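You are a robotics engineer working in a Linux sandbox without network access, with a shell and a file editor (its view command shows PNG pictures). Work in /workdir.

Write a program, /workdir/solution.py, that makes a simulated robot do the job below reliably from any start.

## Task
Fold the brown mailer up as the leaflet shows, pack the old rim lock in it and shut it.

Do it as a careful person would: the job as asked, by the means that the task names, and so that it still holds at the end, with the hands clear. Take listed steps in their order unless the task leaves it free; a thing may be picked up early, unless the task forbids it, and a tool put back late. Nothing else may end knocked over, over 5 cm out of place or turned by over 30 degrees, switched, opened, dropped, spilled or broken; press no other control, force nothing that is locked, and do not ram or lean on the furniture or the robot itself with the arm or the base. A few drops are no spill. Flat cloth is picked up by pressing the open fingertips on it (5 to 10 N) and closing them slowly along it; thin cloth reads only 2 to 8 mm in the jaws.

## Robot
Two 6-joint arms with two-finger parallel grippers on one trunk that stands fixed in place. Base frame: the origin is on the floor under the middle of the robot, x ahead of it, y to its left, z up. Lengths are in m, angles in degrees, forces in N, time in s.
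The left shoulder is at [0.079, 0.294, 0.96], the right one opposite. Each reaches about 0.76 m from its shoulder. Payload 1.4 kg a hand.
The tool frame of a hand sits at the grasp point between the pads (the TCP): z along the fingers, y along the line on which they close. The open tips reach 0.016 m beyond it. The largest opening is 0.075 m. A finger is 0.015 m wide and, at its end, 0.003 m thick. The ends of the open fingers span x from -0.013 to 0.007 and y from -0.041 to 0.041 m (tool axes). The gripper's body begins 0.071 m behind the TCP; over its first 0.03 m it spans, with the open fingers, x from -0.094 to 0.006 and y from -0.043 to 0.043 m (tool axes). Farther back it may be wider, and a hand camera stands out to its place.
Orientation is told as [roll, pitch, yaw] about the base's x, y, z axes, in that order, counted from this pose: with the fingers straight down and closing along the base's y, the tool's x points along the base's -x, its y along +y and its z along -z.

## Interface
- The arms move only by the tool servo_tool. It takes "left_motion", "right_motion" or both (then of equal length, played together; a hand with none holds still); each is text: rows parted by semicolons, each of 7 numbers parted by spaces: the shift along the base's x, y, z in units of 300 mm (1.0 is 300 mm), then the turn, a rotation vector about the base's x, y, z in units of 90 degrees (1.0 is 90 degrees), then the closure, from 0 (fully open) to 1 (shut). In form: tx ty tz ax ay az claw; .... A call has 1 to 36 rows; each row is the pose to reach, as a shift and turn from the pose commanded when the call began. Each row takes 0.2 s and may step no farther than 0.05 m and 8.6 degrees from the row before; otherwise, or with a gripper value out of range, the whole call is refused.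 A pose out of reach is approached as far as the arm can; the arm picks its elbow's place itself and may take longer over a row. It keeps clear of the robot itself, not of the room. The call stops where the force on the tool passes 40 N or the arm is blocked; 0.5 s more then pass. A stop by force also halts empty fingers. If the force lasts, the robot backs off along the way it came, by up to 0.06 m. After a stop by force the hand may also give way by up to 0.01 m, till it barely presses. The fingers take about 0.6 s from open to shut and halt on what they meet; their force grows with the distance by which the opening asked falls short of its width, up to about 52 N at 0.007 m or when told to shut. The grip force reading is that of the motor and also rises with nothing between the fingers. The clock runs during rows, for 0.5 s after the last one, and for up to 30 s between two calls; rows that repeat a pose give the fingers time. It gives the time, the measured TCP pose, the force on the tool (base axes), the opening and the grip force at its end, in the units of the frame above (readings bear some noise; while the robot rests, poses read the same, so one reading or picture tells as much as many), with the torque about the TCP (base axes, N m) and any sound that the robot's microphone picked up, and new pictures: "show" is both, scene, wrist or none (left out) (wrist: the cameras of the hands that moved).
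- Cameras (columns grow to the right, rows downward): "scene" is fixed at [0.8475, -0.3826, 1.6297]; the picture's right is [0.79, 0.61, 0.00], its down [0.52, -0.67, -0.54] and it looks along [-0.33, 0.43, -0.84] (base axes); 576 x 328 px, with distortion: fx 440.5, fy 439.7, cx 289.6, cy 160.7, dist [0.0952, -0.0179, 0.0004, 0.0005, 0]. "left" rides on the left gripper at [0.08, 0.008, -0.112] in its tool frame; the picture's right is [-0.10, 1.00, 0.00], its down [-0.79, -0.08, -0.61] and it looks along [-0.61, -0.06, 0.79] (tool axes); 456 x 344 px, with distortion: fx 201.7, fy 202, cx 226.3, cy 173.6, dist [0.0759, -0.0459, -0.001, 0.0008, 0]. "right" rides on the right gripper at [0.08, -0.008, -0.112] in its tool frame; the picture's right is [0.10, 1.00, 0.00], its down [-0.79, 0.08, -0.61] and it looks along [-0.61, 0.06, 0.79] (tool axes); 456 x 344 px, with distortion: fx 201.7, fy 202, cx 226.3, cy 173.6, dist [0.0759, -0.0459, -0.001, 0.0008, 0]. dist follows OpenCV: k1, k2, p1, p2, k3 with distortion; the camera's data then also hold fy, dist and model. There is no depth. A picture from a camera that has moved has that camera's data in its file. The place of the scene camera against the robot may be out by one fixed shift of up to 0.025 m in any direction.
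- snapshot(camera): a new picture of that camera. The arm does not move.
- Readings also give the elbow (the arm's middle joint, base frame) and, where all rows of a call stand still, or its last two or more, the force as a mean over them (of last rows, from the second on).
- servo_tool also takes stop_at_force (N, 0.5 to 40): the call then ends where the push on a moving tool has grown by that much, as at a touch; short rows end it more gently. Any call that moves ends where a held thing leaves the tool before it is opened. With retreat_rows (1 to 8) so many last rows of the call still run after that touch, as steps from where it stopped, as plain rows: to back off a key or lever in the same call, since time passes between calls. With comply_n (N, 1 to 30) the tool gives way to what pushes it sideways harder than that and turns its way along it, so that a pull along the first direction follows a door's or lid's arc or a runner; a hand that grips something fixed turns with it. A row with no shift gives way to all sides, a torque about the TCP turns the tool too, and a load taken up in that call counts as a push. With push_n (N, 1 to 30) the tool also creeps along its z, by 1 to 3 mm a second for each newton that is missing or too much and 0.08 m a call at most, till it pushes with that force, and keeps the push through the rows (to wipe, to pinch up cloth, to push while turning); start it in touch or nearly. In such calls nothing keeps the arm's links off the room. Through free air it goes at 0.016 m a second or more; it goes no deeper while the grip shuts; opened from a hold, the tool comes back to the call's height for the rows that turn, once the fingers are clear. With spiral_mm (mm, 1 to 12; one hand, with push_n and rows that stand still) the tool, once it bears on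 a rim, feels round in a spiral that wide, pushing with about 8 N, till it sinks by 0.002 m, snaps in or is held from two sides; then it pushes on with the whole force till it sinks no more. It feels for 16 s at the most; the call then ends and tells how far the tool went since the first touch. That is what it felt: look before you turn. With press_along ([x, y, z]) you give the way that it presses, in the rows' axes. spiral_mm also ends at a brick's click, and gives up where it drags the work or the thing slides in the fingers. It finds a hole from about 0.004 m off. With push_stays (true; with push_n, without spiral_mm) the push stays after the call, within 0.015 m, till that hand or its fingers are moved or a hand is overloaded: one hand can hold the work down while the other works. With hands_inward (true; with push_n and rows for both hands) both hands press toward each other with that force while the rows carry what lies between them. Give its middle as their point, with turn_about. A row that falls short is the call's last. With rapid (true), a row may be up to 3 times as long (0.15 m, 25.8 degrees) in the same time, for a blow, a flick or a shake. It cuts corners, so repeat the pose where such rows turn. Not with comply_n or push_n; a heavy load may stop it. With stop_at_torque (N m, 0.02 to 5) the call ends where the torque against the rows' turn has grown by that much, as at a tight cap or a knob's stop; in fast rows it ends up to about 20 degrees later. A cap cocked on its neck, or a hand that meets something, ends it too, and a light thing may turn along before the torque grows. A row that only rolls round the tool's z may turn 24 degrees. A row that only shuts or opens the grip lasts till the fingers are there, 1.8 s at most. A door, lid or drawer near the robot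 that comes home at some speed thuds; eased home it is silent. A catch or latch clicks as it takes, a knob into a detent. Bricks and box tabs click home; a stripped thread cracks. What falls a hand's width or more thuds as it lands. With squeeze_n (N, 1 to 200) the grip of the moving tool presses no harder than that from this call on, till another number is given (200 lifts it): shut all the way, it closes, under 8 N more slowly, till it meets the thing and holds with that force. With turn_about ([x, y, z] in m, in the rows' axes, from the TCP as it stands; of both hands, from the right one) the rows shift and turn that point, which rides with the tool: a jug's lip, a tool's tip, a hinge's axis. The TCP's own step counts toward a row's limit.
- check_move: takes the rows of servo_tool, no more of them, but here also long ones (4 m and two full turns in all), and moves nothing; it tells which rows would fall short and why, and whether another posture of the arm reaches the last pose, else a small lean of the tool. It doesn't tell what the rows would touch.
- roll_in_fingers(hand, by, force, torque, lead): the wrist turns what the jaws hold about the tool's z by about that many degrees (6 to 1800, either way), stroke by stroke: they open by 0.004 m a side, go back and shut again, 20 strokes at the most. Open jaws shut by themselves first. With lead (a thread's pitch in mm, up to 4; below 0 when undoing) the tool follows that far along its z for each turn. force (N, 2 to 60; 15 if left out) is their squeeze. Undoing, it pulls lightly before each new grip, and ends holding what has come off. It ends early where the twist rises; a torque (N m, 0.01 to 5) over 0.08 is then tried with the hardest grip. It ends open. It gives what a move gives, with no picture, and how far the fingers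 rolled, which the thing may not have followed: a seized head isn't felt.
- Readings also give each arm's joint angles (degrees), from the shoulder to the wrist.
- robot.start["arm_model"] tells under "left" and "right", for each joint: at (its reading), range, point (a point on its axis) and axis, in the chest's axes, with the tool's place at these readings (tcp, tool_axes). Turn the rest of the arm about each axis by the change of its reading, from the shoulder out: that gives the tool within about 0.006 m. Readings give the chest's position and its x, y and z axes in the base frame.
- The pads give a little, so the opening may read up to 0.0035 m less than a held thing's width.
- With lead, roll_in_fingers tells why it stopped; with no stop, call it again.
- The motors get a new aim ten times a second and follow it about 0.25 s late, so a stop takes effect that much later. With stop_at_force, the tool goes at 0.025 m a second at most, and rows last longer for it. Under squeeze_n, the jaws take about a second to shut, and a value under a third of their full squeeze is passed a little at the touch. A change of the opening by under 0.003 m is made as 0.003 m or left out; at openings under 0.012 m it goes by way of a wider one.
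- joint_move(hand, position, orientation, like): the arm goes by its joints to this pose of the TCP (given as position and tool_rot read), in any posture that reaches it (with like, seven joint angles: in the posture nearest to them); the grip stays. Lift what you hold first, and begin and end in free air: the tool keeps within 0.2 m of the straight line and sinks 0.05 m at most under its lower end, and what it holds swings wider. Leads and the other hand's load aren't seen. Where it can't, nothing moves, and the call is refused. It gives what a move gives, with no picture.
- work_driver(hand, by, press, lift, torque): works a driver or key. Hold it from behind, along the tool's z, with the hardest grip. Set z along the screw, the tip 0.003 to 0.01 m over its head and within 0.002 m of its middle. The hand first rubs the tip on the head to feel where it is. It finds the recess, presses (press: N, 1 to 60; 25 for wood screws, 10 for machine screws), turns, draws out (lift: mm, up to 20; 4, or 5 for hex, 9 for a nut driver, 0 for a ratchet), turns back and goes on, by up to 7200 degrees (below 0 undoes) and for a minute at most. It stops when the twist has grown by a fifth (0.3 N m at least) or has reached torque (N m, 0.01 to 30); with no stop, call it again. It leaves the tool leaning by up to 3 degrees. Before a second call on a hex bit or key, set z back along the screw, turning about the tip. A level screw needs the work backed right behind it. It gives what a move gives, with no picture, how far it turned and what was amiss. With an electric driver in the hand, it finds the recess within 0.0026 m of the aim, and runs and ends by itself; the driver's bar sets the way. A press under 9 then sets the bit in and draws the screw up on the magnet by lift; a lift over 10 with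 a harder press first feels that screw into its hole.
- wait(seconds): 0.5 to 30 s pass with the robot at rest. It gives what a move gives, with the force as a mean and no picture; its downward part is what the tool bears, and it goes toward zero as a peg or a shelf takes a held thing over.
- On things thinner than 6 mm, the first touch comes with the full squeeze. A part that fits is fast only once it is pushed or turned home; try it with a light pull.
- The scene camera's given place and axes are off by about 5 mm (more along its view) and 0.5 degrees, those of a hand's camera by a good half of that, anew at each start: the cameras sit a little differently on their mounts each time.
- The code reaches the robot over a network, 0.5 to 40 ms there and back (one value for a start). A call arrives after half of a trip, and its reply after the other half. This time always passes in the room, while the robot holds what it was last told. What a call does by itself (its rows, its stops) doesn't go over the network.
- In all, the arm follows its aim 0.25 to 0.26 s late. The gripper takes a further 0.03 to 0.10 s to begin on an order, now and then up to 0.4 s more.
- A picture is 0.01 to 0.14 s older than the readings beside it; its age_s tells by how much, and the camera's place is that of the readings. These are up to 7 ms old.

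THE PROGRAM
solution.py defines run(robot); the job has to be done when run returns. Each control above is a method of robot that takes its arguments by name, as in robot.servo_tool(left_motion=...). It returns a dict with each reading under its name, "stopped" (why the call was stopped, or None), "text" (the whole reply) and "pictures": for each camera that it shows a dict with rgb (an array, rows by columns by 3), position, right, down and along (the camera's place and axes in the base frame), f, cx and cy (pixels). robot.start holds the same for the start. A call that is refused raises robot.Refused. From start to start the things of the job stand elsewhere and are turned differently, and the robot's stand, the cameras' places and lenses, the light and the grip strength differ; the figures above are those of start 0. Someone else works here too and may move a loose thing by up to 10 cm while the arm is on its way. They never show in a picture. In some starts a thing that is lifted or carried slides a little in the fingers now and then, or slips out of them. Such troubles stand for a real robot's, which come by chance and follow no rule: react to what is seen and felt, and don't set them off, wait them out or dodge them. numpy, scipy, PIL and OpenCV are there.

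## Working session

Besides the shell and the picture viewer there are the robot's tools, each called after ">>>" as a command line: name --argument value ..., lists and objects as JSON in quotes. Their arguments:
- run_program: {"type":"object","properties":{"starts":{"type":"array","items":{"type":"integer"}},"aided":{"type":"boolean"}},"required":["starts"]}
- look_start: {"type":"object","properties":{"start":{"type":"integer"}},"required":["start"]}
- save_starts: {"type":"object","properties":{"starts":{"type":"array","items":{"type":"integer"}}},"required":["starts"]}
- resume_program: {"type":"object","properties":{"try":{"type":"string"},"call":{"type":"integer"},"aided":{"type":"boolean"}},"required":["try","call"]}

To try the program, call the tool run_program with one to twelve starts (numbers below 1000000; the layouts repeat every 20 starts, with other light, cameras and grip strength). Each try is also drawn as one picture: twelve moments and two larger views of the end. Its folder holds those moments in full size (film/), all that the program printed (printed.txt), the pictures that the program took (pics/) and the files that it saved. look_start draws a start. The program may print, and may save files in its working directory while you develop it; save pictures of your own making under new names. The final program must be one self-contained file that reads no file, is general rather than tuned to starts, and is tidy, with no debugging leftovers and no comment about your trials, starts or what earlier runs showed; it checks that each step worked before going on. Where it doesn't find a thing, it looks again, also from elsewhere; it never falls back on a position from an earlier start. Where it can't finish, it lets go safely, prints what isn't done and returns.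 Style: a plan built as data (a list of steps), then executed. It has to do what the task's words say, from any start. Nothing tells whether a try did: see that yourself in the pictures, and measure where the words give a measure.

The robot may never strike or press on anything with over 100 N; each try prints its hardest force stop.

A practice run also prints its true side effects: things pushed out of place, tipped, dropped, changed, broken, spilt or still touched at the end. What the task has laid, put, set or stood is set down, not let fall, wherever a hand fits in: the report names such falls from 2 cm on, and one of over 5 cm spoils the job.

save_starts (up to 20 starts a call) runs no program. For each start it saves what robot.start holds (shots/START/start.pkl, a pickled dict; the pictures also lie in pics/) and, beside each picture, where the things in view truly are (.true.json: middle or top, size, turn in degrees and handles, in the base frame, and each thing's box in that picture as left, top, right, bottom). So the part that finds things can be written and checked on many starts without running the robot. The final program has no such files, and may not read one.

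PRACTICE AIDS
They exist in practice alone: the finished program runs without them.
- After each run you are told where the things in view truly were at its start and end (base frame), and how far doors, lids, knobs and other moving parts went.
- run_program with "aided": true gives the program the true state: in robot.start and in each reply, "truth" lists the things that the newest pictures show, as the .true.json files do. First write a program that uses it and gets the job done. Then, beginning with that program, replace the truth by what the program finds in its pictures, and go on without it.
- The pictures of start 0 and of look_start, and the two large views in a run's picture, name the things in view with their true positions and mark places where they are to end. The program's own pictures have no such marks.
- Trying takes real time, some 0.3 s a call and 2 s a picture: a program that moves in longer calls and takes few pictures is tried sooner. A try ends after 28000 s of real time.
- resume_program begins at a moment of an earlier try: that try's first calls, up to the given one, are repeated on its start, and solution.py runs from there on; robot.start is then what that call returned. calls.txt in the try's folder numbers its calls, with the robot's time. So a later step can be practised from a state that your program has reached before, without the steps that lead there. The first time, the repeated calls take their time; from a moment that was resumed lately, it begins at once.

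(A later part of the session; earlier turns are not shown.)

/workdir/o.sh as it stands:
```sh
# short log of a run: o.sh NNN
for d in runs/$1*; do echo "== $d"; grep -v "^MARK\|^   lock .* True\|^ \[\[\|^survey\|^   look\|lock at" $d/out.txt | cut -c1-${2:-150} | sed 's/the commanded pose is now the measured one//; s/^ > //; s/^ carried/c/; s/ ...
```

>>> run_program --starts '[28,60,62,67,69,71,72,73]' --aided true

```text
start 28: the program ran to its end; ended at 1031 s after 690 calls; force stops 0; side effects: none; picture: runs/091_start28/film.png
truly, at the start (base frame, m): brown mailer middle [0.247, 0.28, 0.741], turned -25.0 degrees; old rim lock middle [0.545, 0.376, 0.75], turned -109.0 degrees; brown mailer inside top [0.248, 0.284, 0.743], turned -25.0 degrees; brown mailer back wall middle [0.278, 0.347, 0.741], turned to -0.0 degrees (shut 90.0, open 0.0); brown mailer left back ear middle [0.182, 0.391, 0.741], turned to 0.0 degrees (shut 90.0, open 0.0); brown mailer lid middle [0.309, 0.412, 0.741], turned to -0.0 degrees (shut 90.0, open 0.0); brown mailer left outer wall middle [0.145, 0.328, 0.741], turned to -0.0 degrees (shut 90.0, open 0.0); brown mailer left lid wing middle [0.224, 0.453, 0.741], turned to 0.0 degrees (shut 90.0, open 0.0); brown mailer left wall top middle [0.12, 0.34, 0.741], turned to -0.0 degrees (shut 90.0, open 0.0); brown mailer front wall middle [0.216, 0.214, 0.741], turned to 0.0 degrees (shut 90.0, open 0.0); brown mailer left inner wall middle [0.096, 0.351, 0.741], turned to 0.0 degrees (shut 90.0, open 0.0); brown mailer right back ear middle [0.373, 0.3, 0.741], turned to 0.0 degrees (shut 90.0, open 0.0); brown mailer left front ear middle [0.12, 0.26, 0.741], turned to -0.0 degrees (shut 90.0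, open 0.0); brown mailer tuck flap middle [0.338, 0.473, 0.741], turned to -0.0 degrees (shut 90.0, open 0.0); brown mailer right lid wing middle [0.394, 0.373, 0.741], turned to 0.0 degrees (shut 90.0, open 0.0); brown mailer right outer wall middle [0.349, 0.232, 0.741], turned to -0.0 degrees (shut 90.0, open 0.0)
truly, at the end (base frame, m): brown mailer middle [0.41, 0.299, 0.741], turned 54.0 degrees; old rim lock middle [0.412, 0.286, 0.753], turned -125.0 degrees; brown mailer inside top [0.407, 0.301, 0.743], turned 54.0 degrees; brown mailer tuck flap middle [0.358, 0.336, 0.905], turned to 0.7 degrees (shut 90.0, open 0.0); brown mailer lid middle [0.365, 0.331, 0.837], turned to -8.2 degrees (shut 90.0, open 0.0); brown mailer right lid wing middle [0.423, 0.383, 0.84], turned to 92.1 degrees (shut 90.0, open 0.0); brown mailer left lid wing middle [0.31, 0.255, 0.838], turned to -1.3 degrees (shut 90.0, open 0.0); brown mailer back wall middle [0.37, 0.328, 0.766], turned to 90.7 degrees (shut 90.0, open 0.0); brown mailer right wall top middle [0.46, 0.368, 0.789], turned to 93.9 degrees (shut 90.0, open 0.0); brown mailer left wall top middle [0.36, 0.23, 0.789], turned to 92.6 degrees (shut 90.0, open 0.0); brown mailer right inner wall middle [0.457, 0.365, 0.766], turned to 85.2 degrees (shut 90.0, open 0.0); brown mailer right outer wall middle [0.462, 0.371, 0.766], turned to 89.4 degrees (shut 90.0, open 0.0); brown mailer left outer wall middle [0.359, 0.227, 0.766], turned to 89.4 degrees (shut 90.0, open 0.0); brown mailer left inner wall middle [0.363, 0.233, 0.766], turned to 86.5 degrees (shut 90.0, open 0.0); brown mailer front wall middle [0.451, 0.27, 0.765], turned to 89.4 degrees (shut 90.0, open 0.0); mailer leaflet middle [0.389,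 0.668, 0.873], turned -18.0 degrees
truly, parts that move: brown mailer back wall turns from 90 (shut) to 0 (open) degrees: -0 at the start, -0 to 161.1 on the way, 90.7 at the end; brown mailer left back ear turns from 90 (shut) to 0 (open) degrees: 0 at the start, -78.9 to 145.6 on the way, 89.4 at the end; brown mailer lid turns from 90 (shut) to 0 (open) degrees: -0 at the start, -46 to 3.7 on the way, -8.2 at the end; brown mailer left outer wall turns from 90 (shut) to 0 (open) degrees: -0 at the start, -0 to 90.2 on the way, 89.4 at the end; brown mailer left lid wing turns from 90 (shut) to 0 (open) degrees: 0 at the start, -1.4 to 0.1 on the way, -1.3 at the end; brown mailer left wall top turns from 90 (shut) to 0 (open) degrees: -0 at the start, -1.1 to 97.9 on the way, 92.6 at the end; brown mailer front wall turns from 90 (shut) to 0 (open) degrees: 0 at the start, 0 to 115.1 on the way, 89.4 at the end; brown mailer left inner wall turns from 90 (shut) to 0 (open) degrees: 0 at the start, -1.1 to 111.5 on the way, 86.5 at the end
raise the back wall: the lock may be in the way
fold the left wing in: a pose was out of reach
fold the left wing in: a pose was out of reach
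fold the left wing in: a pose was out of reach
fold the left wing in: a pose was out of reach
fold the left wing in: a pose was out of reach

start 60: the program ran to its end; ended at 1186 s after 785 calls; force stops 0; side effects: none; picture: runs/091_start60/film.png
truly, at the start (base frame, m): brown mailer middle [0.443, 0.029, 0.741], turned -53.0 degrees; old rim lock middle [0.684, -0.074, 0.75], turned -79.0 degrees; brown mailer inside top [0.447, 0.031, 0.743], turned -53.0 degrees; brown mailer left inner wall middle [0.344, 0.162, 0.741], turned to 0.0 degrees (shut 90.0, open 0.0); brown mailer left wall top middle [0.36, 0.14, 0.741], turned to -0.0 degrees (shut 90.0, open 0.0); brown mailer left front ear middle [0.322, 0.07, 0.741], turned to -0.0 degrees (shut 90.0, open 0.0); brown mailer left outer wall middle [0.376, 0.119, 0.741], turned to -0.0 degrees (shut 90.0, open 0.0); brown mailer left back ear middle [0.438, 0.157, 0.741], turned to 0.0 degrees (shut 90.0, open 0.0); brown mailer front wall middle [0.385, -0.015, 0.741], turned to 0.0 degrees (shut 90.0, open 0.0); brown mailer right front ear middle [0.449, -0.1, 0.741], turned to -0.0 degrees (shut 90.0, open 0.0); brown mailer back wall middle [0.502, 0.073, 0.741], turned to -0.0 degrees (shut 90.0, open 0.0); brown mailer left lid wing middle [0.504, 0.192, 0.741], turned to 0.0 degrees (shut 90.0, open 0.0); brown mailer lid middle [0.56, 0.116, 0.741], turned to -0.0 degrees (shut 90.0, open 0.0); brown mailer right outer wall middle [0.511, -0.062, 0.741], turned to -0.0 degrees (shut 90.0, open 0.0); brown mailer right wall top middle [0.527, -0.083, 0.741], turned to 0.0 degrees (shut 90.0, open 0.0); brown mailer right inner wall middle [0.543, -0.105, 0.741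], turned to 0.0 degrees (shut 90.0, open 0.0)
truly, at the end (base frame, m): brown mailer middle [0.39, 0.191, 0.741], turned 160.0 degrees; brown mailer inside top [0.388, 0.187, 0.743], turned 160.0 degrees; brown mailer right wall top middle [0.31, 0.22, 0.789], turned to 92.0 degrees (shut 90.0, open 0.0); brown mailer right lid wing middle [0.317, 0.217, 0.77], turned to 88.6 degrees (shut 90.0, open 0.0); brown mailer right outer wall middle [0.307, 0.222, 0.766], turned to 89.4 degrees (shut 90.0, open 0.0); brown mailer right inner wall middle [0.313, 0.219, 0.766], turned to 87.1 degrees (shut 90.0, open 0.0); brown mailer lid middle [0.39, 0.191, 0.787], turned to 91.4 degrees (shut 90.0, open 0.0); brown mailer front wall middle [0.407, 0.238, 0.765], turned to 89.1 degrees (shut 90.0, open 0.0); brown mailer tuck flap middle [0.406, 0.235, 0.764], turned to 88.0 degrees (shut 90.0, open 0.0); brown mailer back wall middle [0.373, 0.145, 0.766], turned to 91.4 degrees (shut 90.0, open 0.0); brown mailer left wall top middle [0.47, 0.162, 0.79], turned to 88.4 degrees (shut 90.0, open 0.0); brown mailer left lid wing middle [0.462, 0.164, 0.77], turned to 88.6 degrees (shut 90.0, open 0.0); brown mailer left inner wall middle [0.466, 0.163, 0.766], turned to 90.7 degrees (shut 90.0, open 0.0); brown mailer left outer wall middle [0.473, 0.16, 0.766], turned to 89.4 degrees (shut 90.0, open 0.0)
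truly, parts that move: brown mailer left inner wall turns from 90 (shut) to 0 (open) degrees: 0 at the start, 0 to 111.6 on the way, 90.7 at the end; brown mailer left wall top turns from 90 (shut) to 0 (open) degrees: -0 at the start, -0 to 95.5 on the way, 88.4 at the end; brown mailer left front ear turns from 90 (shut) to 0 (open) degrees: -0 at the start, -0 to 154.2 on the way, 89.4 at the end; brown mailer left outer wall turns from 90 (shut) to 0 (open) degrees: -0 at the start, -0 to 90 on the way, 89.4 at the end; brown mailer left back ear turns from 90 (shut) to 0 (open) degrees: 0 at the start, -77.3 to 147.9 on the way, 89.4 at the end; brown mailer front wall turns from 90 (shut) to 0 (open) degrees: 0 at the start, -0.3 to 111.2 on the way, 89.1 at the end; brown mailer right front ear turns from 90 (shut) to 0 (open) degrees: -0 at the start, -0 to 151.2 on the way, 89.4 at the end; brown mailer back wall turns from 90 (shut) to 0 (open) degrees: -0 at the start, -0 to 160.3 on the way, 91.4 at the end
break the back crease: stopped in row 3 (left hand): the arm was blocked (arm near the robot's body); the commanded pose is now the measured one
bring the lock within reach: stopped in row 16 (right hand): the arm was blocked (hand on something outside); the commanded pose is now the measured one
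bring the lock within reach: stopped in row 17 (right hand): the arm was blocked (hand on something outside); the commanded pose is now the measured one
bring the lock within reach: stopped in row 16 (right hand): the arm was blocked (hand on something outside); the commanded pose is now the measured one

start 62: the program ran to its end; ended at 1002 s after 662 calls; force stops 0; side effects: none; picture: runs/091_start62/film.png
truly, at the start (base frame, m): brown mailer middle [0.259, 0.288, 0.741], turned -19.0 degrees; old rim lock middle [0.532, 0.282, 0.75], turned 160.0 degrees; brown mailer inside top [0.261, 0.291, 0.743], turned -19.0 degrees; brown mailer back wall middle [0.284, 0.357, 0.741], turned to -0.0 degrees (shut 90.0, open 0.0); brown mailer lid middle [0.308, 0.425, 0.741], turned to -0.0 degrees (shut 90.0, open 0.0); brown mailer left back ear middle [0.183, 0.391, 0.741], turned to 0.0 degrees (shut 90.0, open 0.0); brown mailer left lid wing middle [0.219, 0.457, 0.741], turned to 0.0 degrees (shut 90.0, open 0.0); brown mailer right back ear middle [0.383, 0.32, 0.741], turned to 0.0 degrees (shut 90.0, open 0.0); brown mailer right lid wing middle [0.397, 0.394, 0.741], turned to 0.0 degrees (shut 90.0, open 0.0); brown mailer tuck flap middle [0.331, 0.489, 0.741], turned to -0.0 degrees (shut 90.0, open 0.0); brown mailer left outer wall middle [0.153, 0.325, 0.741], turned to -0.0 degrees (shut 90.0, open 0.0); brown mailer left wall top middle [0.127, 0.334, 0.741], turned to -0.0 degrees (shut 90.0, open 0.0); brown mailer right outer wall middle [0.365, 0.25, 0.741], turned to -0.0 degrees (shut 90.0, open 0.0); brown mailer right front ear middle [0.335, 0.184, 0.741], turned to -0.0 degrees (shut 90.0, open 0.0);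 brown mailer front wall middle [0.235, 0.219, 0.741], turned to 0.0 degrees (shut 90.0, open 0.0); brown mailer left inner wall middle [0.102, 0.343, 0.741], turned to 0.0 degrees (shut 90.0, open 0.0)
truly, at the end (base frame, m): brown mailer middle [0.346, 0.219, 0.741], turned 156.0 degrees; brown mailer inside top [0.345, 0.215, 0.743], turned 156.0 degrees; brown mailer right wall top middle [0.268, 0.253, 0.789], turned to 94.1 degrees (shut 90.0, open 0.0); brown mailer lid middle [0.346, 0.218, 0.787], turned to 91.5 degrees (shut 90.0, open 0.0); brown mailer right lid wing middle [0.275, 0.249, 0.77], turned to 88.6 degrees (shut 90.0, open 0.0); brown mailer right inner wall middle [0.272, 0.251, 0.766], turned to 85.0 degrees (shut 90.0, open 0.0); brown mailer right outer wall middle [0.265, 0.254, 0.766], turned to 89.4 degrees (shut 90.0, open 0.0); brown mailer front wall middle [0.366, 0.264, 0.765], turned to 89.2 degrees (shut 90.0, open 0.0); brown mailer tuck flap middle [0.365, 0.262, 0.764], turned to 87.9 degrees (shut 90.0, open 0.0); brown mailer back wall middle [0.327, 0.174, 0.766], turned to 91.3 degrees (shut 90.0, open 0.0); brown mailer left wall top middle [0.424, 0.185, 0.789], turned to 93.8 degrees (shut 90.0, open 0.0); brown mailer left inner wall middle [0.421, 0.186, 0.766], turned to 85.3 degrees (shut 90.0, open 0.0); brown mailer left outer wall middle [0.427, 0.183, 0.766], turned to 89.4 degrees (shut 90.0, open 0.0); mailer leaflet middle [0.258, 0.642, 0.873], turned -6.0 degrees
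truly, parts that move: brown mailer back wall turns from 90 (shut) to 0 (open) degrees: -0 at the start, -0 to 159.8 on the way, 91.3 at the end; brown mailer lid turns from 90 (shut) to 0 (open) degrees: -0 at the start, -41.8 to 91.5 on the way, 91.5 at the end; brown mailer left back ear turns from 90 (shut) to 0 (open) degrees: 0 at the start, -75.7 to 148.4 on the way, 89.4 at the end; brown mailer left lid wing turns from 90 (shut) to 0 (open) degrees: 0 at the start, -1.4 to 147.6 on the way, 88.6 at the end; brown mailer right back ear turns from 90 (shut) to 0 (open) degrees: 0 at the start, -75.7 to 146.8 on the way, 89.4 at the end; brown mailer right lid wing turns from 90 (shut) to 0 (open) degrees: 0 at the start, -0.1 to 150.6 on the way, 88.6 at the end; brown mailer tuck flap turns from 90 (shut) to 0 (open) degrees: -0 at the start, -0.3 to 117.2 on the way, 87.9 at the end; brown mailer left outer wall turns from 90 (shut) to 0 (open) degrees: -0 at the start, -0 to 90 on the way, 89.4 at the end

start 67: the program ran to its end; ended at 1166 s after 762 calls; force stops 0; side effects: none; picture: runs/091_start67/film.png
truly, at the start (base frame, m): brown mailer middle [0.365, 0.064, 0.741], turned -69.0 degrees; old rim lock middle [0.539, -0.122, 0.75], turned -48.0 degrees; brown mailer inside top [0.369, 0.066, 0.743], turned -69.0 degrees; brown mailer left outer wall middle [0.324, 0.169, 0.741], turned to -0.0 degrees (shut 90.0, open 0.0); brown mailer left front ear middle [0.259, 0.137, 0.741], turned to -0.0 degrees (shut 90.0, open 0.0); brown mailer left wall top middle [0.314, 0.194, 0.741], turned to -0.0 degrees (shut 90.0, open 0.0); brown mailer front wall middle [0.297, 0.038, 0.741], turned to 0.0 degrees (shut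 90.0, open 0.0); brown mailer left inner wall middle [0.305, 0.219, 0.741], turned to 0.0 degrees (shut 90.0, open 0.0); brown mailer right inner wall middle [0.425, -0.091, 0.741], turned to 0.0 degrees (shut 90.0, open 0.0); brown mailer right front ear middle [0.336, -0.061, 0.741], turned to -0.0 degrees (shut 90.0, open 0.0); brown mailer left back ear middle [0.394, 0.189, 0.741], turned to 0.0 degrees (shut 90.0, open 0.0); brown mailer right wall top middle [0.416, -0.066, 0.741], turned to 0.0 degrees (shut 90.0, open 0.0); brown mailer back wall middle [0.434, 0.091, 0.741], turned to -0.0 degrees (shut 90.0, open 0.0); brown mailer right outer wall middle [0.406, -0.041, 0.741], turned to -0.0 degrees (shut 90.0, open 0.0); brown mailer left lid wing middle [0.467, 0.205, 0.741], turned to 0.0 degrees (shut 90.0, open 0.0); brown mailer lid middle [0.501, 0.117, 0.741], turned to -0.0 degrees (shut 90.0, open 0.0)
truly, at the end (base frame, m): brown mailer inside top [0.351, 0.07, 0.743], turned -61.0 degrees; brown mailer left wall top middle [0.306, 0.143, 0.789], turned to 90.3 degrees (shut 90.0, open 0.0); brown mailer lid middle [0.348, 0.068, 0.787], turned to 91.5 degrees (shut 90.0, open 0.0); brown mailer left inner wall middle [0.308, 0.139, 0.766], turned to 88.8 degrees (shut 90.0, open 0.0); brown mailer left outer wall middle [0.304, 0.145, 0.766], turned to 89.4 degrees (shut 90.0, open 0.0); brown mailer back wall middle [0.39, 0.092, 0.766], turned to 91.3 degrees (shut 90.0, open 0.0); brown mailer right wall top middle [0.389, -0.007, 0.79], turned to 86.4 degrees (shut 90.0, open 0.0); brown mailer front wall middle [0.304, 0.044, 0.765], turned to 89.2 degrees (shut 90.0, open 0.0); brown mailer right inner wall middle [0.387, -0.003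, 0.767], turned to 92.8 degrees (shut 90.0, open 0.0); brown mailer right outer wall middle [0.39, -0.01, 0.766], turned to 89.4 degrees (shut 90.0, open 0.0); mailer leaflet middle [0.474, 0.394, 0.873], turned -31.0 degrees
truly, parts that move: brown mailer left outer wall turns from 90 (shut) to 0 (open) degrees: -0 at the start, -5.5 to 90.3 on the way, 89.4 at the end; brown mailer left front ear turns from 90 (shut) to 0 (open) degrees: -0 at the start, -44.1 to 148.9 on the way, 89.4 at the end; brown mailer left wall top turns from 90 (shut) to 0 (open) degrees: -0 at the start, -0.4 to 98.3 on the way, 90.3 at the end; brown mailer front wall turns from 90 (shut) to 0 (open) degrees: 0 at the start, 0 to 118.8 on the way, 89.2 at the end; brown mailer left inner wall turns from 90 (shut) to 0 (open) degrees: 0 at the start, -0.1 to 111.8 on the way, 88.8 at the end; brown mailer right inner wall turns from 90 (shut) to 0 (open) degrees: 0 at the start, -0.2 to 111.6 on the way, 92.8 at the end; brown mailer right front ear turns from 90 (shut) to 0 (open) degrees: -0 at the start, -1.6 to 153.6 on the way, 89.4 at the end; brown mailer left back ear turns from 90 (shut) to 0 (open) degrees: 0 at the start, -77.2 to 146.1 on the way, 89.4 at the end

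start 69: the program ran to its end; ended at 978 s after 656 calls; force stops 0; side effects: none; picture: runs/091_start69/film.png
truly, at the start (base frame, m): brown mailer middle [0.371, 0.319, 0.741], turned 46.0 degrees; old rim lock middle [0.599, 0.306, 0.75], turned 164.0 degrees; brown mailer inside top [0.368, 0.322, 0.743], turned 46.0 degrees; brown mailer back wall middle [0.318, 0.37, 0.741], turned to -0.0 degrees (shut 90.0, open 0.0); brown mailer lid middle [0.267, 0.421, 0.741], turned to -0.0 degrees (shut 90.0, open 0.0); brown mailer left back ear middle [0.245, 0.294, 0.741], turned to 0.0 degrees (shut 90.0, open 0.0); brown mailer left outer wall middle [0.292, 0.239, 0.741], turned to -0.0 degrees (shut 90.0, open 0.0); brown mailer right back ear middle [0.393, 0.445, 0.741], turned to 0.0 degrees (shut 90.0, open 0.0); brown mailer left lid wing middle [0.2, 0.354, 0.741], turned to 0.0 degrees (shut 90.0, open 0.0); brown mailer front wall middle [0.423, 0.268, 0.741], turned to 0.0 degrees (shut 90.0, open 0.0); brown mailer right outer wall middle [0.449, 0.399, 0.741], turned to -0.0 degrees (shut 90.0, open 0.0); brown mailer left wall top middle [0.273, 0.219, 0.741], turned to -0.0 degrees (shut 90.0, open 0.0); brown mailer right lid wing middle [0.332, 0.489, 0.741], turned to 0.0 degrees (shut 90.0, open 0.0); brown mailer left front ear middle [0.348, 0.193, 0.741], turned to -0.0 degrees (shut 90.0, open 0.0); brown mailer right wall top middle [0.468, 0.419, 0.741], turned to 0.0 degrees (shut 90.0, open 0.0); brown mailer tuck flap middle [0.218, 0.468, 0.741], turned to -0.0 degrees (shut 90.0, open 0.0)
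truly, at the end (base frame, m): brown mailer middle [0.355, 0.219, 0.741], turned 82.0 degrees; old rim lock middle [0.354, 0.215, 0.753], turned -97.0 degrees; brown mailer inside top [0.351, 0.219, 0.743], turned 82.0 degrees; brown mailer right lid wing middle [0.27, 0.325, 0.798], turned to 1.2 degrees (shut 90.0, open 0.0); brown mailer right wall top middle [0.366, 0.303, 0.789], turned to 90.1 degrees (shut 90.0, open 0.0); brown mailer lid middle [0.258, 0.231, 0.798], turned to -78.7 degrees (shut 90.0, open 0.0); brown mailer tuck flap middle [0.192, 0.241, 0.81], turned to -0.1 degrees (shut 90.0, open 0.0); brown mailer right inner wall middle [0.366, 0.299, 0.766], turned to 89.0 degrees (shut 90.0, open 0.0); brown mailer right outer wall middle [0.367, 0.306, 0.766], turned to 89.4 degrees (shut 90.0, open 0.0); brown mailer back wall middle [0.306, 0.225, 0.766], turned to 88.8 degrees (shut 90.0, open 0.0); brown mailer left wall top middle [0.344, 0.134, 0.789], turned to 94.5 degrees (shut 90.0, open 0.0); brown mailer left outer wall middle [0.344, 0.131, 0.766], turned to 89.4 degrees (shut 90.0, open 0.0); brown mailer left lid wing middle [0.245, 0.138, 0.799], turned to 3.3 degrees (shut 90.0, open 0.0); brown mailer front wall middle [0.405, 0.212, 0.765], turned to 89.0 degrees (shut 90.0, open 0.0); brown mailer left inner wall middle [0.345, 0.138, 0.766], turned to 84.6 degrees (shut 90.0, open 0.0); mailer leaflet middle [0.241, 0.647, 0.873], turned -1.0 degrees
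truly, parts that move: brown mailer back wall turns from 90 (shut) to 0 (open) degrees: -0 at the start, -0 to 160.6 on the way, 88.8 at the end; brown mailer lid turns from 90 (shut) to 0 (open) degrees: -0 at the start, -140 to 3.8 on the way, -78.7 at the end; brown mailer left back ear turns from 90 (shut) to 0 (open) degrees: 0 at the start, -78.4 to 144.9 on the way, 89.4 at the end; brown mailer left outer wall turns from 90 (shut) to 0 (open) degrees: -0 at the start, -0 to 90.1 on the way, 89.4 at the end; brown mailer right back ear turns from 90 (shut) to 0 (open) degrees: 0 at the start, -78.4 to 133.5 on the way, 89.4 at the end; brown mailer left lid wing turns from 90 (shut) to 0 (open) degrees: 0 at the start, 0 to 14.1 on the way, 3.3 at the end; brown mailer front wall turns from 90 (shut) to 0 (open) degrees: 0 at the start, 0 to 109.1 on the way, 89 at the end; brown mailer right outer wall turns from 90 (shut) to 0 (open) degrees: -0 at the start, -0.1 to 90.5 on the way, 89.4 at the end
fold the left wing in: the fingers missed the card
fold the left wing in: the fingers missed the card
fold the left wing in: the fingers missed the card
fold the left wing in: the fingers missed the card
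fold the left wing in: the fingers missed the card

start 71: the program ran to its end; ended at 443 s after 308 calls; force stops 0; side effects: none; picture: runs/091_start71/film.png
truly, at the start (base frame, m): brown mailer middle [0.407, 0.002, 0.741], turned -49.0 degrees; old rim lock middle [0.64, -0.132, 0.75], turned 96.0 degrees; brown mailer inside top [0.41, 0.005, 0.743], turned -49.0 degrees; brown mailer left wall top middle [0.315, 0.107, 0.741], turned to -0.0 degrees (shut 90.0, open 0.0); brown mailer left inner wall middle [0.298, 0.127, 0.741], turned to 0.0 degrees (shut 90.0, open 0.0); brown mailer left outer wall middle [0.333, 0.087, 0.741], turned to -0.0 degrees (shut 90.0, open 0.0); brown mailer left back ear middle [0.392, 0.129, 0.741], turned to 0.0 degrees (shut 90.0, open 0.0); brown mailer left front ear middle [0.283, 0.034, 0.741], turned to -0.0 degrees (shut 90.0, open 0.0); brown mailer left lid wing middle [0.455, 0.169, 0.741], turned to 0.0 degrees (shut 90.0, open 0.0); brown mailer back wall middle [0.463, 0.051, 0.741], turned to -0.0 degrees (shut 90.0, open 0.0); brown mailer front wall middle [0.353, -0.046, 0.741], turned to 0.0 degrees (shut 90.0, open 0.0); brown mailer lid middle [0.517, 0.098, 0.741], turned to -0.0 degrees (shut 90.0, open 0.0); brown mailer right front ear middle [0.423, -0.125, 0.741], turned to -0.0 degrees (shut 90.0, open 0.0); brown mailer tuck flap middle [0.568, 0.143, 0.741], turned to -0.0 degrees (shut 90.0, open 0.0); brown mailer right outer wall middle [0.482, -0.082, 0.741], turned to -0.0 degrees (shut 90.0, open 0.0); brown mailer right wall top middle [0.5, -0.103, 0.741], turned to 0.0 degrees (shut 90.0, open 0.0)
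truly, at the end (base frame, m): brown mailer middle [0.4, -0.086, 0.755], turned -31.0 degrees; old rim lock middle [0.64, -0.132, 0.75], turned 96.0 degrees; brown mailer inside top [0.402, -0.082, 0.755], turned -31.0 degrees; brown mailer left lid wing middle [0.393, 0.087, 0.742], turned to 0.1 degrees (shut 90.0, open 0.0); brown mailer left back ear middle [0.345, 0.029, 0.742], turned to 0.1 degrees (shut 90.0, open 0.0); brown mailer front wall middle [0.374, -0.129, 0.792], turned to 67.5 degrees (shut 90.0, open 0.0); brown mailer lid middle [0.474, 0.038, 0.742], turned to 0.3 degrees (shut 90.0, open 0.0); brown mailer back wall middle [0.437, -0.024, 0.742], turned to 15.3 degrees (shut 90.0, open 0.0); brown mailer left front ear middle [0.283, -0.074, 0.791], turned to 0.0 degrees (shut 90.0, open 0.0); brown mailer left outer wall middle [0.303, -0.028, 0.755], turned to 0.8 degrees (shut 90.0, open 0.0); brown mailer left wall top middle [0.28, -0.014, 0.756], turned to 0.1 degrees (shut 90.0, open 0.0); brown mailer tuck flap middle [0.509, 0.096, 0.742], turned to -0.0 degrees (shut 90.0, open 0.0); brown mailer left inner wall middle [0.257, 0.0, 0.756], turned to -0.0 degrees (shut 90.0, open 0.0); brown mailer right front ear middle [0.465, -0.183, 0.791], turned to 0.0 degrees (shut 90.0, open 0.0); brown mailer right lid wing middle [0.555, -0.01, 0.742], turned to 0.0 degrees (shut 90.0, open 0.0); brown mailer right back ear middle [0.527, -0.08, 0.742], turned to 0.0 degrees (shut 90.0, open 0.0)
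truly, parts that move: brown mailer left wall top turns from 90 (shut) to 0 (open) degrees: -0 at the start, -0 to 0.2 on the way, 0.1 at the end; brown mailer left inner wall turns from 90 (shut) to 0 (open) degrees: 0 at the start, 0 to 0 on the way, -0 at the end; brown mailer left outer wall turns from 90 (shut) to 0 (open) degrees: -0 at the start, -0 to 2 on the way, 0.8 at the end; brown mailer left back ear turns from 90 (shut) to 0 (open) degrees: 0 at the start, 0 to 0.1 on the way, 0.1 at the end; brown mailer left front ear turns from 90 (shut) to 0 (open) degrees: -0 at the start, -0 to -0 on the way, 0 at the end; brown mailer left lid wing turns from 90 (shut) to 0 (open) degrees: 0 at the start, 0 to 0.1 on the way, 0.1 at the end; brown mailer back wall turns from 90 (shut) to 0 (open) degrees: -0 at the start, -0 to 42.7 on the way, 15.3 at the end; brown mailer front wall turns from 90 (shut) to 0 (open) degrees: 0 at the start, 0 to 114.7 on the way, 67.5 at the end

start 72: the program ran to its end; ended at 1342 s after 849 calls; force stops 6, the hardest at 40 N; side effects: none; picture: runs/091_start72/film.png
truly, at the start (base frame, m): brown mailer middle [0.264, 0.129, 0.741], turned -11.0 degrees; old rim lock middle [0.513, -0.032, 0.75], turned -102.0 degrees; brown mailer inside top [0.264, 0.133, 0.743], turned -11.0 degrees; brown mailer lid middle [0.29, 0.272, 0.741], turned to -0.0 degrees (shut 90.0, open 0.0); brown mailer back wall middle [0.277, 0.202, 0.741], turned to -0.0 degrees (shut 90.0, open 0.0); brown mailer right lid wing middle [0.383, 0.256, 0.741], turned to 0.0 degrees (shut 90.0, open 0.0); brown mailer tuck flap middle [0.303, 0.339, 0.741], turned to -0.0 degrees (shut 90.0, open 0.0); brown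 mailer right back ear middle [0.381, 0.181, 0.741], turned to 0.0 degrees (shut 90.0, open 0.0); brown mailer left lid wing middle [0.198, 0.291, 0.741], turned to 0.0 degrees (shut 90.0, open 0.0); brown mailer left back ear middle [0.173, 0.22, 0.741], turned to 0.0 degrees (shut 90.0, open 0.0); brown mailer right outer wall middle [0.374, 0.109, 0.741], turned to -0.0 degrees (shut 90.0, open 0.0); mailer leaflet middle [0.506, 0.391, 0.873], turned -33.0 degrees; brown mailer right wall top middle [0.401, 0.104, 0.741], turned to 0.0 degrees (shut 90.0, open 0.0); brown mailer left outer wall middle [0.153, 0.15, 0.741], turned to -0.0 degrees (shut 90.0, open 0.0); brown mailer right inner wall middle [0.427, 0.099, 0.741], turned to 0.0 degrees (shut 90.0, open 0.0); brown mailer left wall top middle [0.126, 0.155, 0.741], turned to -0.0 degrees (shut 90.0, open 0.0)
truly, at the end (base frame, m): brown mailer middle [0.518, -0.132, 0.741], turned -83.0 degrees; old rim lock middle [0.664, -0.04, 0.75], turned -166.0 degrees; brown mailer inside top [0.522, -0.132, 0.743], turned -83.0 degrees; brown mailer left lid wing middle [0.564, -0.032, 0.838], turned to 0.1 degrees (shut 90.0, open 0.0); brown mailer left inner wall middle [0.5, 0.005, 0.786], turned to 16.3 degrees (shut 90.0, open 0.0); brown mailer left front ear middle [0.477, -0.047, 0.764], turned to 75.6 degrees (shut 90.0, open 0.0); brown mailer left wall top middle [0.501, 0.002, 0.76], turned to 50.4 degrees (shut 90.0, open 0.0); brown mailer left outer wall middle [0.504, -0.022, 0.749], turned to 18.0 degrees (shut 90.0, open 0.0); brown mailer left back ear middle [0.536, -0.045, 0.764], turned to 92.1 degrees (shut 90.0, open 0.0); brown mailer tuck flap middle [0.586, -0.124, 0.904],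 turned to 1.1 degrees (shut 90.0, open 0.0); brown mailer lid middle [0.576, -0.125, 0.837], turned to -7.8 degrees (shut 90.0, open 0.0); brown mailer front wall middle [0.469, -0.139, 0.765], turned to 88.9 degrees (shut 90.0, open 0.0); brown mailer back wall middle [0.568, -0.126, 0.766], turned to 88.9 degrees (shut 90.0, open 0.0); brown mailer right wall top middle [0.529, -0.217, 0.79], turned to 89.0 degrees (shut 90.0, open 0.0); brown mailer right lid wing middle [0.588, -0.218, 0.838], turned to -1.3 degrees (shut 90.0, open 0.0); brown mailer right inner wall middle [0.529, -0.213, 0.766], turned to 90.2 degrees (shut 90.0, open 0.0)
truly, parts that move: brown mailer lid turns from 90 (shut) to 0 (open) degrees: -0 at the start, -20.5 to 3.8 on the way, -7.8 at the end; brown mailer back wall turns from 90 (shut) to 0 (open) degrees: -0 at the start, -0 to 146.7 on the way, 88.9 at the end; brown mailer right lid wing turns from 90 (shut) to 0 (open) degrees: 0 at the start, -2.8 to 0.3 on the way, -1.3 at the end; brown mailer tuck flap turns from 90 (shut) to 0 (open) degrees: -0 at the start, -0 to 1.9 on the way, 1.1 at the end; brown mailer right back ear turns from 90 (shut) to 0 (open) degrees: 0 at the start, -28.2 to 124.6 on the way, 89.4 at the end; brown mailer left lid wing turns from 90 (shut) to 0 (open) degrees: 0 at the start, 0 to 0.1 on the way, 0.1 at the end; brown mailer left back ear turns from 90 (shut) to 0 (open) degrees: 0 at the start, -28.2 to 156.3 on the way, 92.1 at the end; brown mailer right outer wall turns from 90 (shut) to 0 (open) degrees: -0 at the start, -0 to 90.3 on the way, 89.4 at the end
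break the back crease: the lock may be in the way
raise the front wall: stopped in row 16 (left hand): the force on the tool passed its limit at 40 N (the readings are from after the stop); the commanded pose is now the measured one
roll the left side wall over: stopped in row 3 (left hand): the arm was blocked; the commanded pose is now the measured one
roll the left side wall over: stopped in row 7 (left hand): the force on the tool passed its limit at 40 N (the readings are from after the stop); the commanded pose is now the measured one
roll the left side wall over: stopped in row 6 (left hand): the force on the tool passed its limit at 40 N (the readings are from after the stop); the commanded pose is now the measured one
roll the left side wall over: stopped in row 7 (left hand): the force on the tool passed its limit at 40 N (the readings are from after the stop); the commanded pose is now the measured one
roll the left side wall over: stopped in row 7 (left hand): the force on the tool passed its limit at 40 N (the readings are from after the stop); the commanded pose is now the measured one
roll the left side wall over: stopped in row 7 (left hand): the force on the tool passed its limit at 40 N (the readings are from after the stop); the commanded pose is now the measured one

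start 73: the program ran to its end; ended at 1643 s after 964 calls; force stops 0; side effects: none; picture: runs/091_start73/film.png
truly, at the start (base frame, m): brown mailer middle [0.495, 0.178, 0.741], turned -104.0 degrees; old rim lock middle [0.537, -0.188, 0.75], turned -57.0 degrees; brown mailer inside top [0.499, 0.177, 0.743], turned -104.0 degrees; brown mailer front wall middle [0.424, 0.196, 0.741], turned to 0.0 degrees (shut 90.0, open 0.0); brown mailer left front ear middle [0.451, 0.298, 0.741], turned to -0.0 degrees (shut 90.0, open 0.0); brown mailer right front ear middle [0.4, 0.093, 0.741], turned to -0.0 degrees (shut 90.0, open 0.0); brown mailer left outer wall middle [0.522, 0.287, 0.741], turned to -0.0 degrees (shut 90.0, open 0.0); brown mailer right outer wall middle [0.468, 0.069, 0.741], turned to -0.0 degrees (shut 90.0, open 0.0); brown mailer left wall top middle [0.529, 0.314, 0.741], turned to -0.0 degrees (shut 90.0, open 0.0); brown mailer right wall top middle [0.461, 0.042, 0.741], turned to 0.0 degrees (shut 90.0, open 0.0); brown mailer left inner wall middle [0.535, 0.34, 0.741], turned to 0.0 degrees (shut 90.0, open 0.0); brown mailer right inner wall middle [0.455, 0.017, 0.741], turned to 0.0 degrees (shut 90.0, open 0.0); brown mailer back wall middle [0.567, 0.16, 0.741], turned to -0.0 degrees (shut 90.0, open 0.0); brown mailer left back ear middle [0.591, 0.264, 0.741], turned to 0.0 degrees (shut 90.0, open 0.0); brown mailer right back ear middle [0.54, 0.058, 0.741], turned to 0.0 degrees (shut 90.0, open 0.0); brown mailer lid middle [0.636, 0.143, 0.741], turned to -0.0 degrees (shut 90.0, open 0.0)
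truly, at the end (base frame, m): brown mailer middle [0.44, 0.112, 0.741], turned -82.0 degrees; old rim lock middle [0.807, -0.346, 0.75], turned -15.0 degrees; brown mailer inside top [0.444, 0.112, 0.743], turned -82.0 degrees; brown mailer tuck flap middle [0.534, 0.124, 0.897], turned to 0.2 degrees (shut 90.0, open 0.0); brown mailer left lid wing middle [0.496, 0.214, 0.835], turned to -0.2 degrees (shut 90.0, open 0.0); brown mailer left wall top middle [0.429, 0.196, 0.79], turned to 89.6 degrees (shut 90.0, open 0.0); brown mailer lid middle [0.508, 0.121, 0.834], turned to -22.1 degrees (shut 90.0, open 0.0); brown mailer left inner wall middle [0.429, 0.193, 0.766], turned to 89.6 degrees (shut 90.0, open 0.0); brown mailer left outer wall middle [0.428, 0.2, 0.766], turned to 89.4 degrees (shut 90.0, open 0.0); brown mailer front wall middle [0.391, 0.105, 0.765], turned to 90.3 degrees (shut 90.0, open 0.0); brown mailer back wall middle [0.489, 0.118, 0.766], turned to 89.3 degrees (shut 90.0, open 0.0); brown mailer right lid wing middle [0.521, 0.028, 0.835], turned to 0.0 degrees (shut 90.0, open 0.0); brown mailer right wall top middle [0.451, 0.027, 0.79], turned to 90.4 degrees (shut 90.0, open 0.0); brown mailer right inner wall middle [0.451, 0.031, 0.766], turned to 88.7 degrees (shut 90.0, open 0.0); brown mailer right outer wall middle [0.452, 0.024, 0.766], turned to 89.4 degrees (shut 90.0, open 0.0)
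truly, parts that move: brown mailer front wall turns from 90 (shut) to 0 (open) degrees: 0 at the start, 0 to 114.8 on the way, 90.3 at the end; brown mailer left front ear turns from 90 (shut) to 0 (open) degrees: -0 at the start, -0 to 146.9 on the way, 89.4 at the end; brown mailer right front ear turns from 90 (shut) to 0 (open) degrees: -0 at the start, -0 to 152.8 on the way, 89.4 at the end; brown mailer left outer wall turns from 90 (shut) to 0 (open) degrees: -0 at the start, -0 to 90.1 on the way, 89.4 at the end; brown mailer right outer wall turns from 90 (shut) to 0 (open) degrees: -0 at the start, -0 to 90.5 on the way, 89.4 at the end; brown mailer left wall top turns from 90 (shut) to 0 (open) degrees: -0 at the start, -0 to 97.4 on the way, 89.6 at the end; brown mailer right wall top turns from 90 (shut) to 0 (open) degrees: 0 at the start, -0.2 to 96.3 on the way, 90.4 at the end; brown mailer left inner wall turns from 90 (shut) to 0 (open) degrees: 0 at the start, 0 to 111.2 on the way, 89.6 at the end
raise the front wall: the lock may be in the way
pack the lock: no place to work within reach
bring the lock within reach: no place to work within reach
bring the lock within reach: no place to work within reach
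bring the lock within reach: no place to work within reach
bring the lock within reach: no place to work within reach
bring the lock within reach: no place to work within reach
bring the lock within reach: no place to work within reach
bring the lock within reach: no place to work within reach
bring the lock within reach: no place to work within reach
```

```bash
cd /workdir; for s in 28 69 71 73; do bash o.sh 091_start$s 130; done
```

```text
== runs/091_start28
c left(0 160 3)+right(0 0 3) 1 to(260 281 -25) miss(0 2 -2); c left(0 0 3) 4 to(311 232 -26) miss(0 -5 2); crease: right m25 5/3; front wall: right m25 3/3; TROUBLE 142 the lock may be in the way; c left(25 -54 15) 6 to(401 204 11) miss(0 2 0); back wall: left m11 18/6; c left(25 -54 15) 12 to(428 231 -79) miss(-1 3 1); right front ear: right m25 0/0; right back ear: right m25 3/0; left back ear: left m25 5/8; left front ear: left m17 7/8; right wall: right m23 2/10; 422 click; left wall: left m25 4/8; 457 click; pack the lock: left m25 8/8; seat (-9 0 12)-180; right wing: right m19 3/1; seat (-9 -3 12)-180; c left(25 -50 31) 11 to(419 289 56) miss(-3 5 -1); left wing: right m25 0/6; 573 right : row 12 (row 12: the arm would meet the other arm;  short by 0.005 m and 1.0 degrees (-11 20 0 104 50 97 41) (75 33 ; 578 right : row 1 (row 1: the arm would meet the other arm;  short by 0.022 m and 1.0 degrees) (-11 20 0 104 50 97 41) (76 33 0; 579 right : row 1 (row 1: the arm would meet the other arm;  short by 0.044 m and 0.0 degrees) (-11 20 0 104 50 97 41) (76 33 0; TROUBLE 579 a pose was out of reach; seat (-9 -8 12)-179; left wing: right m25 0/6; 600 right : row 13 (row 13: the arm would meet the other arm;  short by 0.018 m and 2.0 degrees (-11 19 0 104 49 97 40) (76 33 ; 605 right : row 1 (row 1: the arm would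 meet the other arm;  short by 0.021 m and 0.0 degrees) (-11 19 0 104 49 97 40) (75 33 0; 606 right : row 1 (row 1: the arm would meet the other arm;  short by 0.037 m and 0.0 degrees) (-11 19 0 104 49 97 40) (75 33 0; TROUBLE 606 a pose was out of reach; seat (-10 -7 12)-179; left wing: right m25 0/6; 627 right : row 13 (row 13: the arm would meet the other arm;  short by 0.022 m and 2.0 degrees (-11 19 0 104 50 97 40) (76 33 ; 632 right : row 1 (row 1: the arm would meet the other arm;  short by 0.021 m and 0.0 degrees) (-11 19 0 104 50 97 40) (75 33 0; 633 right : row 1 (row 1: the arm would meet the other arm;  short by 0.039 m and 0.0 degrees) (-11 19 0 104 50 97 40) (75 33 0; TROUBLE 633 a pose was out of reach; seat (-9 -8 12)-179; left wing: right m25 0/6; 654 right : row 13 (row 13: the arm would meet the other arm;  short by 0.025 m and 2.0 degrees (-12 19 0 105 49 97 40) (75 34 ; 659 right : row 1 (row 1: the arm would meet the other arm;  short by 0.021 m and 0.0 degrees) (-12 19 0 105 49 97 40) (75 34 0; 660 right : row 1 (row 1: the arm would meet the other arm;  short by 0.039 m and 0.0 degrees) (-12 19 0 105 49 97 40) (75 34 0; TROUBLE 660 a pose was out of reach; seat (-10 -10 12)-179; left wing: right m25 0/6; 681 right : row 13 (row 13: the arm would meet the other arm;  short by 0.029 m and 3.0 degrees (-12 19 0 105 49 97 40) (75 34 ; TROUBLE 681 a pose was out of reach; END t1031 real1598 ['left wing in', 'fold the tuck flap'] li-8 tu1 lw-1; 
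== runs/091_start69
lock 26 False cov0.67 (17 1 1); c left(0 0 3) 4 to(354 247 46) miss(-7 5 -4); c left(0 160 3)+right(0 0 3) 2 to(355 233 26) miss(3 -1 3); c left(0 160 3)+right(0 0 3) 3 to(367 203 11) miss(6 -3 1); c left(0 160 3)+right(0 0 3) 2 to(381 177 -2) miss(0 -4 4); crease: right m25 20/3; front wall: right m25 20/3; back wall: left m20 6/8; front wall: right m17 20/3; c left(25 -54 15) 12 to(415 212 -85) miss(1 1 0); right front ear: right m25 0/0; right back ear: right m25 3/0; left front ear: left m25 0/8; lock 408 False cov0.00 (14 1 1); c left(25 -54 15) 2 to(415 221 -82) miss(5 -4 0); left back ear: left m25 3/13; right wall: right m25 2/10; 486 click; left wall: left m24 4/13; 520 click; lock 539 False cov0.78 (14 1 1); c left(25 -54 15) 16 to(356 220 83) miss(-1 -1 -1); pack the lock: left m25 4/4; seat (-4 0 12)-179; left wing: right m25 0/3; TROUBLE 591 the fingers missed the card; seat (-4 0 12)-179; left wing: right m25 0/3; TROUBLE 606 the fingers missed the card; seat (-4 0 12)-179; left wing: right m25 0/3; TROUBLE 621 the fingers missed the card; seat (-4 0 12)-179; left wing: right m25 0/3; TROUBLE 636 the fingers missed the card; seat (-4 0 12)-179; left wing: right m25 0/3; TROUBLE 651 the fingers missed the card; END t978 real1452 ['left wing in', 'fold the right wing in'] li-79 tu-0 lw3 rw1; 
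== runs/091_start71
c left(-120 0 3)+right(120 0 3) 3 to(391 -33 -32) miss(4 -7 -1); c left(0 0 3) 2 to(389 -83 -31) miss(8 -6 -1); crease: right m25 23/21; front wall: right m25 23/21; front wall: right m25 23/21; front wall: right m25 23/21; front wall: right m25 23/21; front wall: right m25 23/21; END t443 real645 ['front wall', 'raise the back wall'] fr68 ba15 li0 tu-0 lfe0 lbe0 lo1 lt0 li-0 lw0 rfe0 rbe0 ro1 rt0 r; 
== runs/091_start73
c left(-120 0 3)+right(120 0 3) 3 to(457 184 -84) miss(18 0 -1); c left(0 160 3)+right(120 0 3) 2 to(460 190 -66) miss(16 8 -2); c left(0 160 3)+right(120 0 3) 2 to(438 201 -53) miss(12 2 -2); c left(0 0 3) 2 to(379 195 -54) miss(14 -2 -2); crease: right m11 29/3; c left(0 160 3)+right(120 0 3) 2 to(386 177 -72) miss(4 -11 -5); c left(-120 0 3)+right(120 0 3) 5 to(383 87 -90) miss(9 -14 -3); c left(0 0 3) 1 to(386 39 -92) miss(7 -2 0); c left(-120 0 3)+right(120 0 3) 2 to(388 60 -72) miss(12 1 4); front wall: right m6 36/3; c left(-120 0 3)+right(120 0 3) 3 to(392 120 -59) miss(12 -1 2); TROUBLE 335 the lock may be in the way; c left(0 0 3) 1 to(391 137 -56) miss(6 -5 -1); c left(0 160 3)+right(120 0 3) 1 to(384 149 -71) miss(5 -10 -3); c left(-120 0 3)+right(120 0 3) 4 to(388 57 -80) miss(11 -13 -1); c left(-120 0 3)+right(120 0 3) 1 to(387 61 -70) miss(9 -3 1); front wall: right m11 36/3; c left(25 -54 15) 12 to(440 164 22) miss(13 -6 -1); back wall: left m25 6/6; left front ear: right m18 7/9; c left(25 -54 15) 9 to(449 114 -83) miss(5 -2 0); right front ear: right m25 0/0; right back ear: right m25 3/0; left back ear: left m25 5/12; right wall: right m25 0/10; 771 click; left wall: left m25 1/13; 805 click; bring the lock within reach: right m25 4/None; TROUBLE 847 no place to work within reach; TROUBLE 864 no place to work within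 reach; TROUBLE 878 no place to work within reach; TROUBLE 892 no place to work within reach; TROUBLE 906 no place to work within reach; TROUBLE 920 no place to work within reach; TROUBLE 934 no place to work within reach; TROUBLE 948 no place to work within reach; TROUBLE 962 no place to work within reach; END t1643 real2415 ['bring the lock within reach', 'pack the lock'] li-22 tu0 lw-0 rw0; 
```

```bash
cd /workdir; grep -n "li=-[0-9]*" runs/091_start69/trace.txt | cut -c1-170 | head -30; grep "look\|MARK" runs/091_start69/out.txt | cut -c1-120 | sed -n 1,45p
```

```text
186:  227 t352 box(377 182 3) |l(38 21 31) e(-1 5 4) w0 |r(-21 -23 -1) e(0 -2 -4) w0 ba=137 li=-3 lbe=-4 rbe=-4
187:  228 t353 box(377 182 3) |l(37 20 30) e(-1 5 3) w0 li=-6 lbe=-7 rbe=-7
189:  230 t354 box(377 181 3) |l(38 19 29) e(-1 3 2) w0 li=-9 lbe=-11 rbe=-11
192:  233 t357 box(377 181 3) |l(38 18 26) e(-1 8 12) w0 |r(-21 -22 -1) e(0 -3 -4) w0 ba=144 li=-14 lbe=-20 rbe=-20
193:  234 t358 box(377 181 3) |l(37 16 24) e(-1 7 10) w0 ba=146 li=-19 lbe=-28 rbe=-28
194:  235 t359 box(377 181 3) |l(38 15 22) e(-1 5 8) w0 ba=150 li=-24 lbe=-39 rbe=-39
195:  236 t359 box(377 181 3) |l(37 13 18) e(-1 3 4) w0 ba=156 li=-34 lbe=-61 rbe=-61
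196:  237 t360 box(377 181 3) |l(37 12 16) e(-1 2 2) w0 fr=38 ba=160 li=-39 lbe=-75 rbe=-75
201:  242 t380 box(378 181 3) |l(35 138 209) e(-1 1 -1) w0 |r(-22 -22 -1) e(0 -3 -4) w0 ba=95 li=-20 lbe=-45 rbe=-45
210:  250 t396 box(377 181 3) |l(41 21 104) e(1 2 11) w0 ba=114 li=-42 tu=-3
212:  254 t399 box(389 150 4) |l(42 39 34) e(12 -11 19) w0 ba=148 li=-139 tu=-0 lbe=-32 lw=6 rbe=-33 rw=7
240:  283 t434 box(381 134 4) |l(38 63 93) e(-1 -2 0) w0 ba=91 li=-89 lbe=-36 lw=3 rw=1
250:  298 t463 box(382 136 5) |l(29 -52 15) e(-3 4 0) w2 fr=96 ba=86 li=-84 tilt=8
316:  370 t564 box(440 213 -84) |r(153 -28 179) e(0 0 -3) w75 li=-81
398:  463 t699 box(426 219 -82) |r(195 -31 247) e(1 1 2) w74 li=-78
MARK 0 t0 stage 0
   look 8 err(6 -9 0) cov1.00 
   look 13 err(8 -7 0) cov1.00 
   look 18 err(8 -6 0) cov1.00 
   look 23 err(8 -4 0) cov1.00 
MARK 23 t57 stage 1
   look 31 err(7 -2 0) cov1.00 
   look 45 err(8 -3 1) cov1.00 
   look 52 err(7 -2 1) cov1.00 
   look 58 err(7 -2 1) cov1.00 
   look 77 err(9 -2 1) cov1.00 
   look 84 err(8 -2 1) cov1.00 
   look 90 err(8 -1 1) cov1.00 
   look 110 err(8 0 1) cov1.00 
   look 117 err(8 1 1) cov1.00 
   look 123 err(8 2 1) cov1.00 
   look 140 err(8 2 0) cov1.00 
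   look 144 err(9 2 0) cov1.00 
   look 150 err(9 2 0) cov1.00 
   look 161 err(8 4 0) cov1.00 
MARK 161 t265 stage 2
   look 165 err(8 4 0) cov1.00 
   look 171 err(7 4 0) cov1.00 
   look 202 err(8 3 0) cov1.00 
MARK 202 t314 stage 3
   look 206 err(7 4 0) cov1.00 
   look 212 err(9 3 0) cov1.00 fr 54/40
   look 249 err(10 3 0) cov1.00 
MARK 249 t388 stage 2
   look 253 err(10 2 0) cov1.00 
   look 259 err(11 12 -3) cov0.98 ba 108/150 li -44/-140 lw 0/12 rw 0/10
   look 287 err(9 2 1) cov1.00 fr 54/43
MARK 287 t438 stage 4
   look 295 err(9 1 1) cov1.00 fr 54/43
   look 307 err(-3 8 1) cov1.00 
   look 311 err(-3 9 1) cov1.00 
   look 319 err(-4 8 0) cov1.00 
   look 335 err(-2 9 1) cov1.00 
MARK 335 t515 stage 4
   look 339 err(-2 8 1) cov1.00 
   look 347 err(-5 6 1) cov1.00 
   look 377 err(-2 9 0) cov1.00 rfe 90/79 rbe 90/78
MARK 377 t571 stage 4
   look 382 err(-2 10 0) cov1.00 rfe 90/79 rbe 90/78
   look 390 err(-1 9 0) cov1.00 rfe 90/79 rbe 90/78
```

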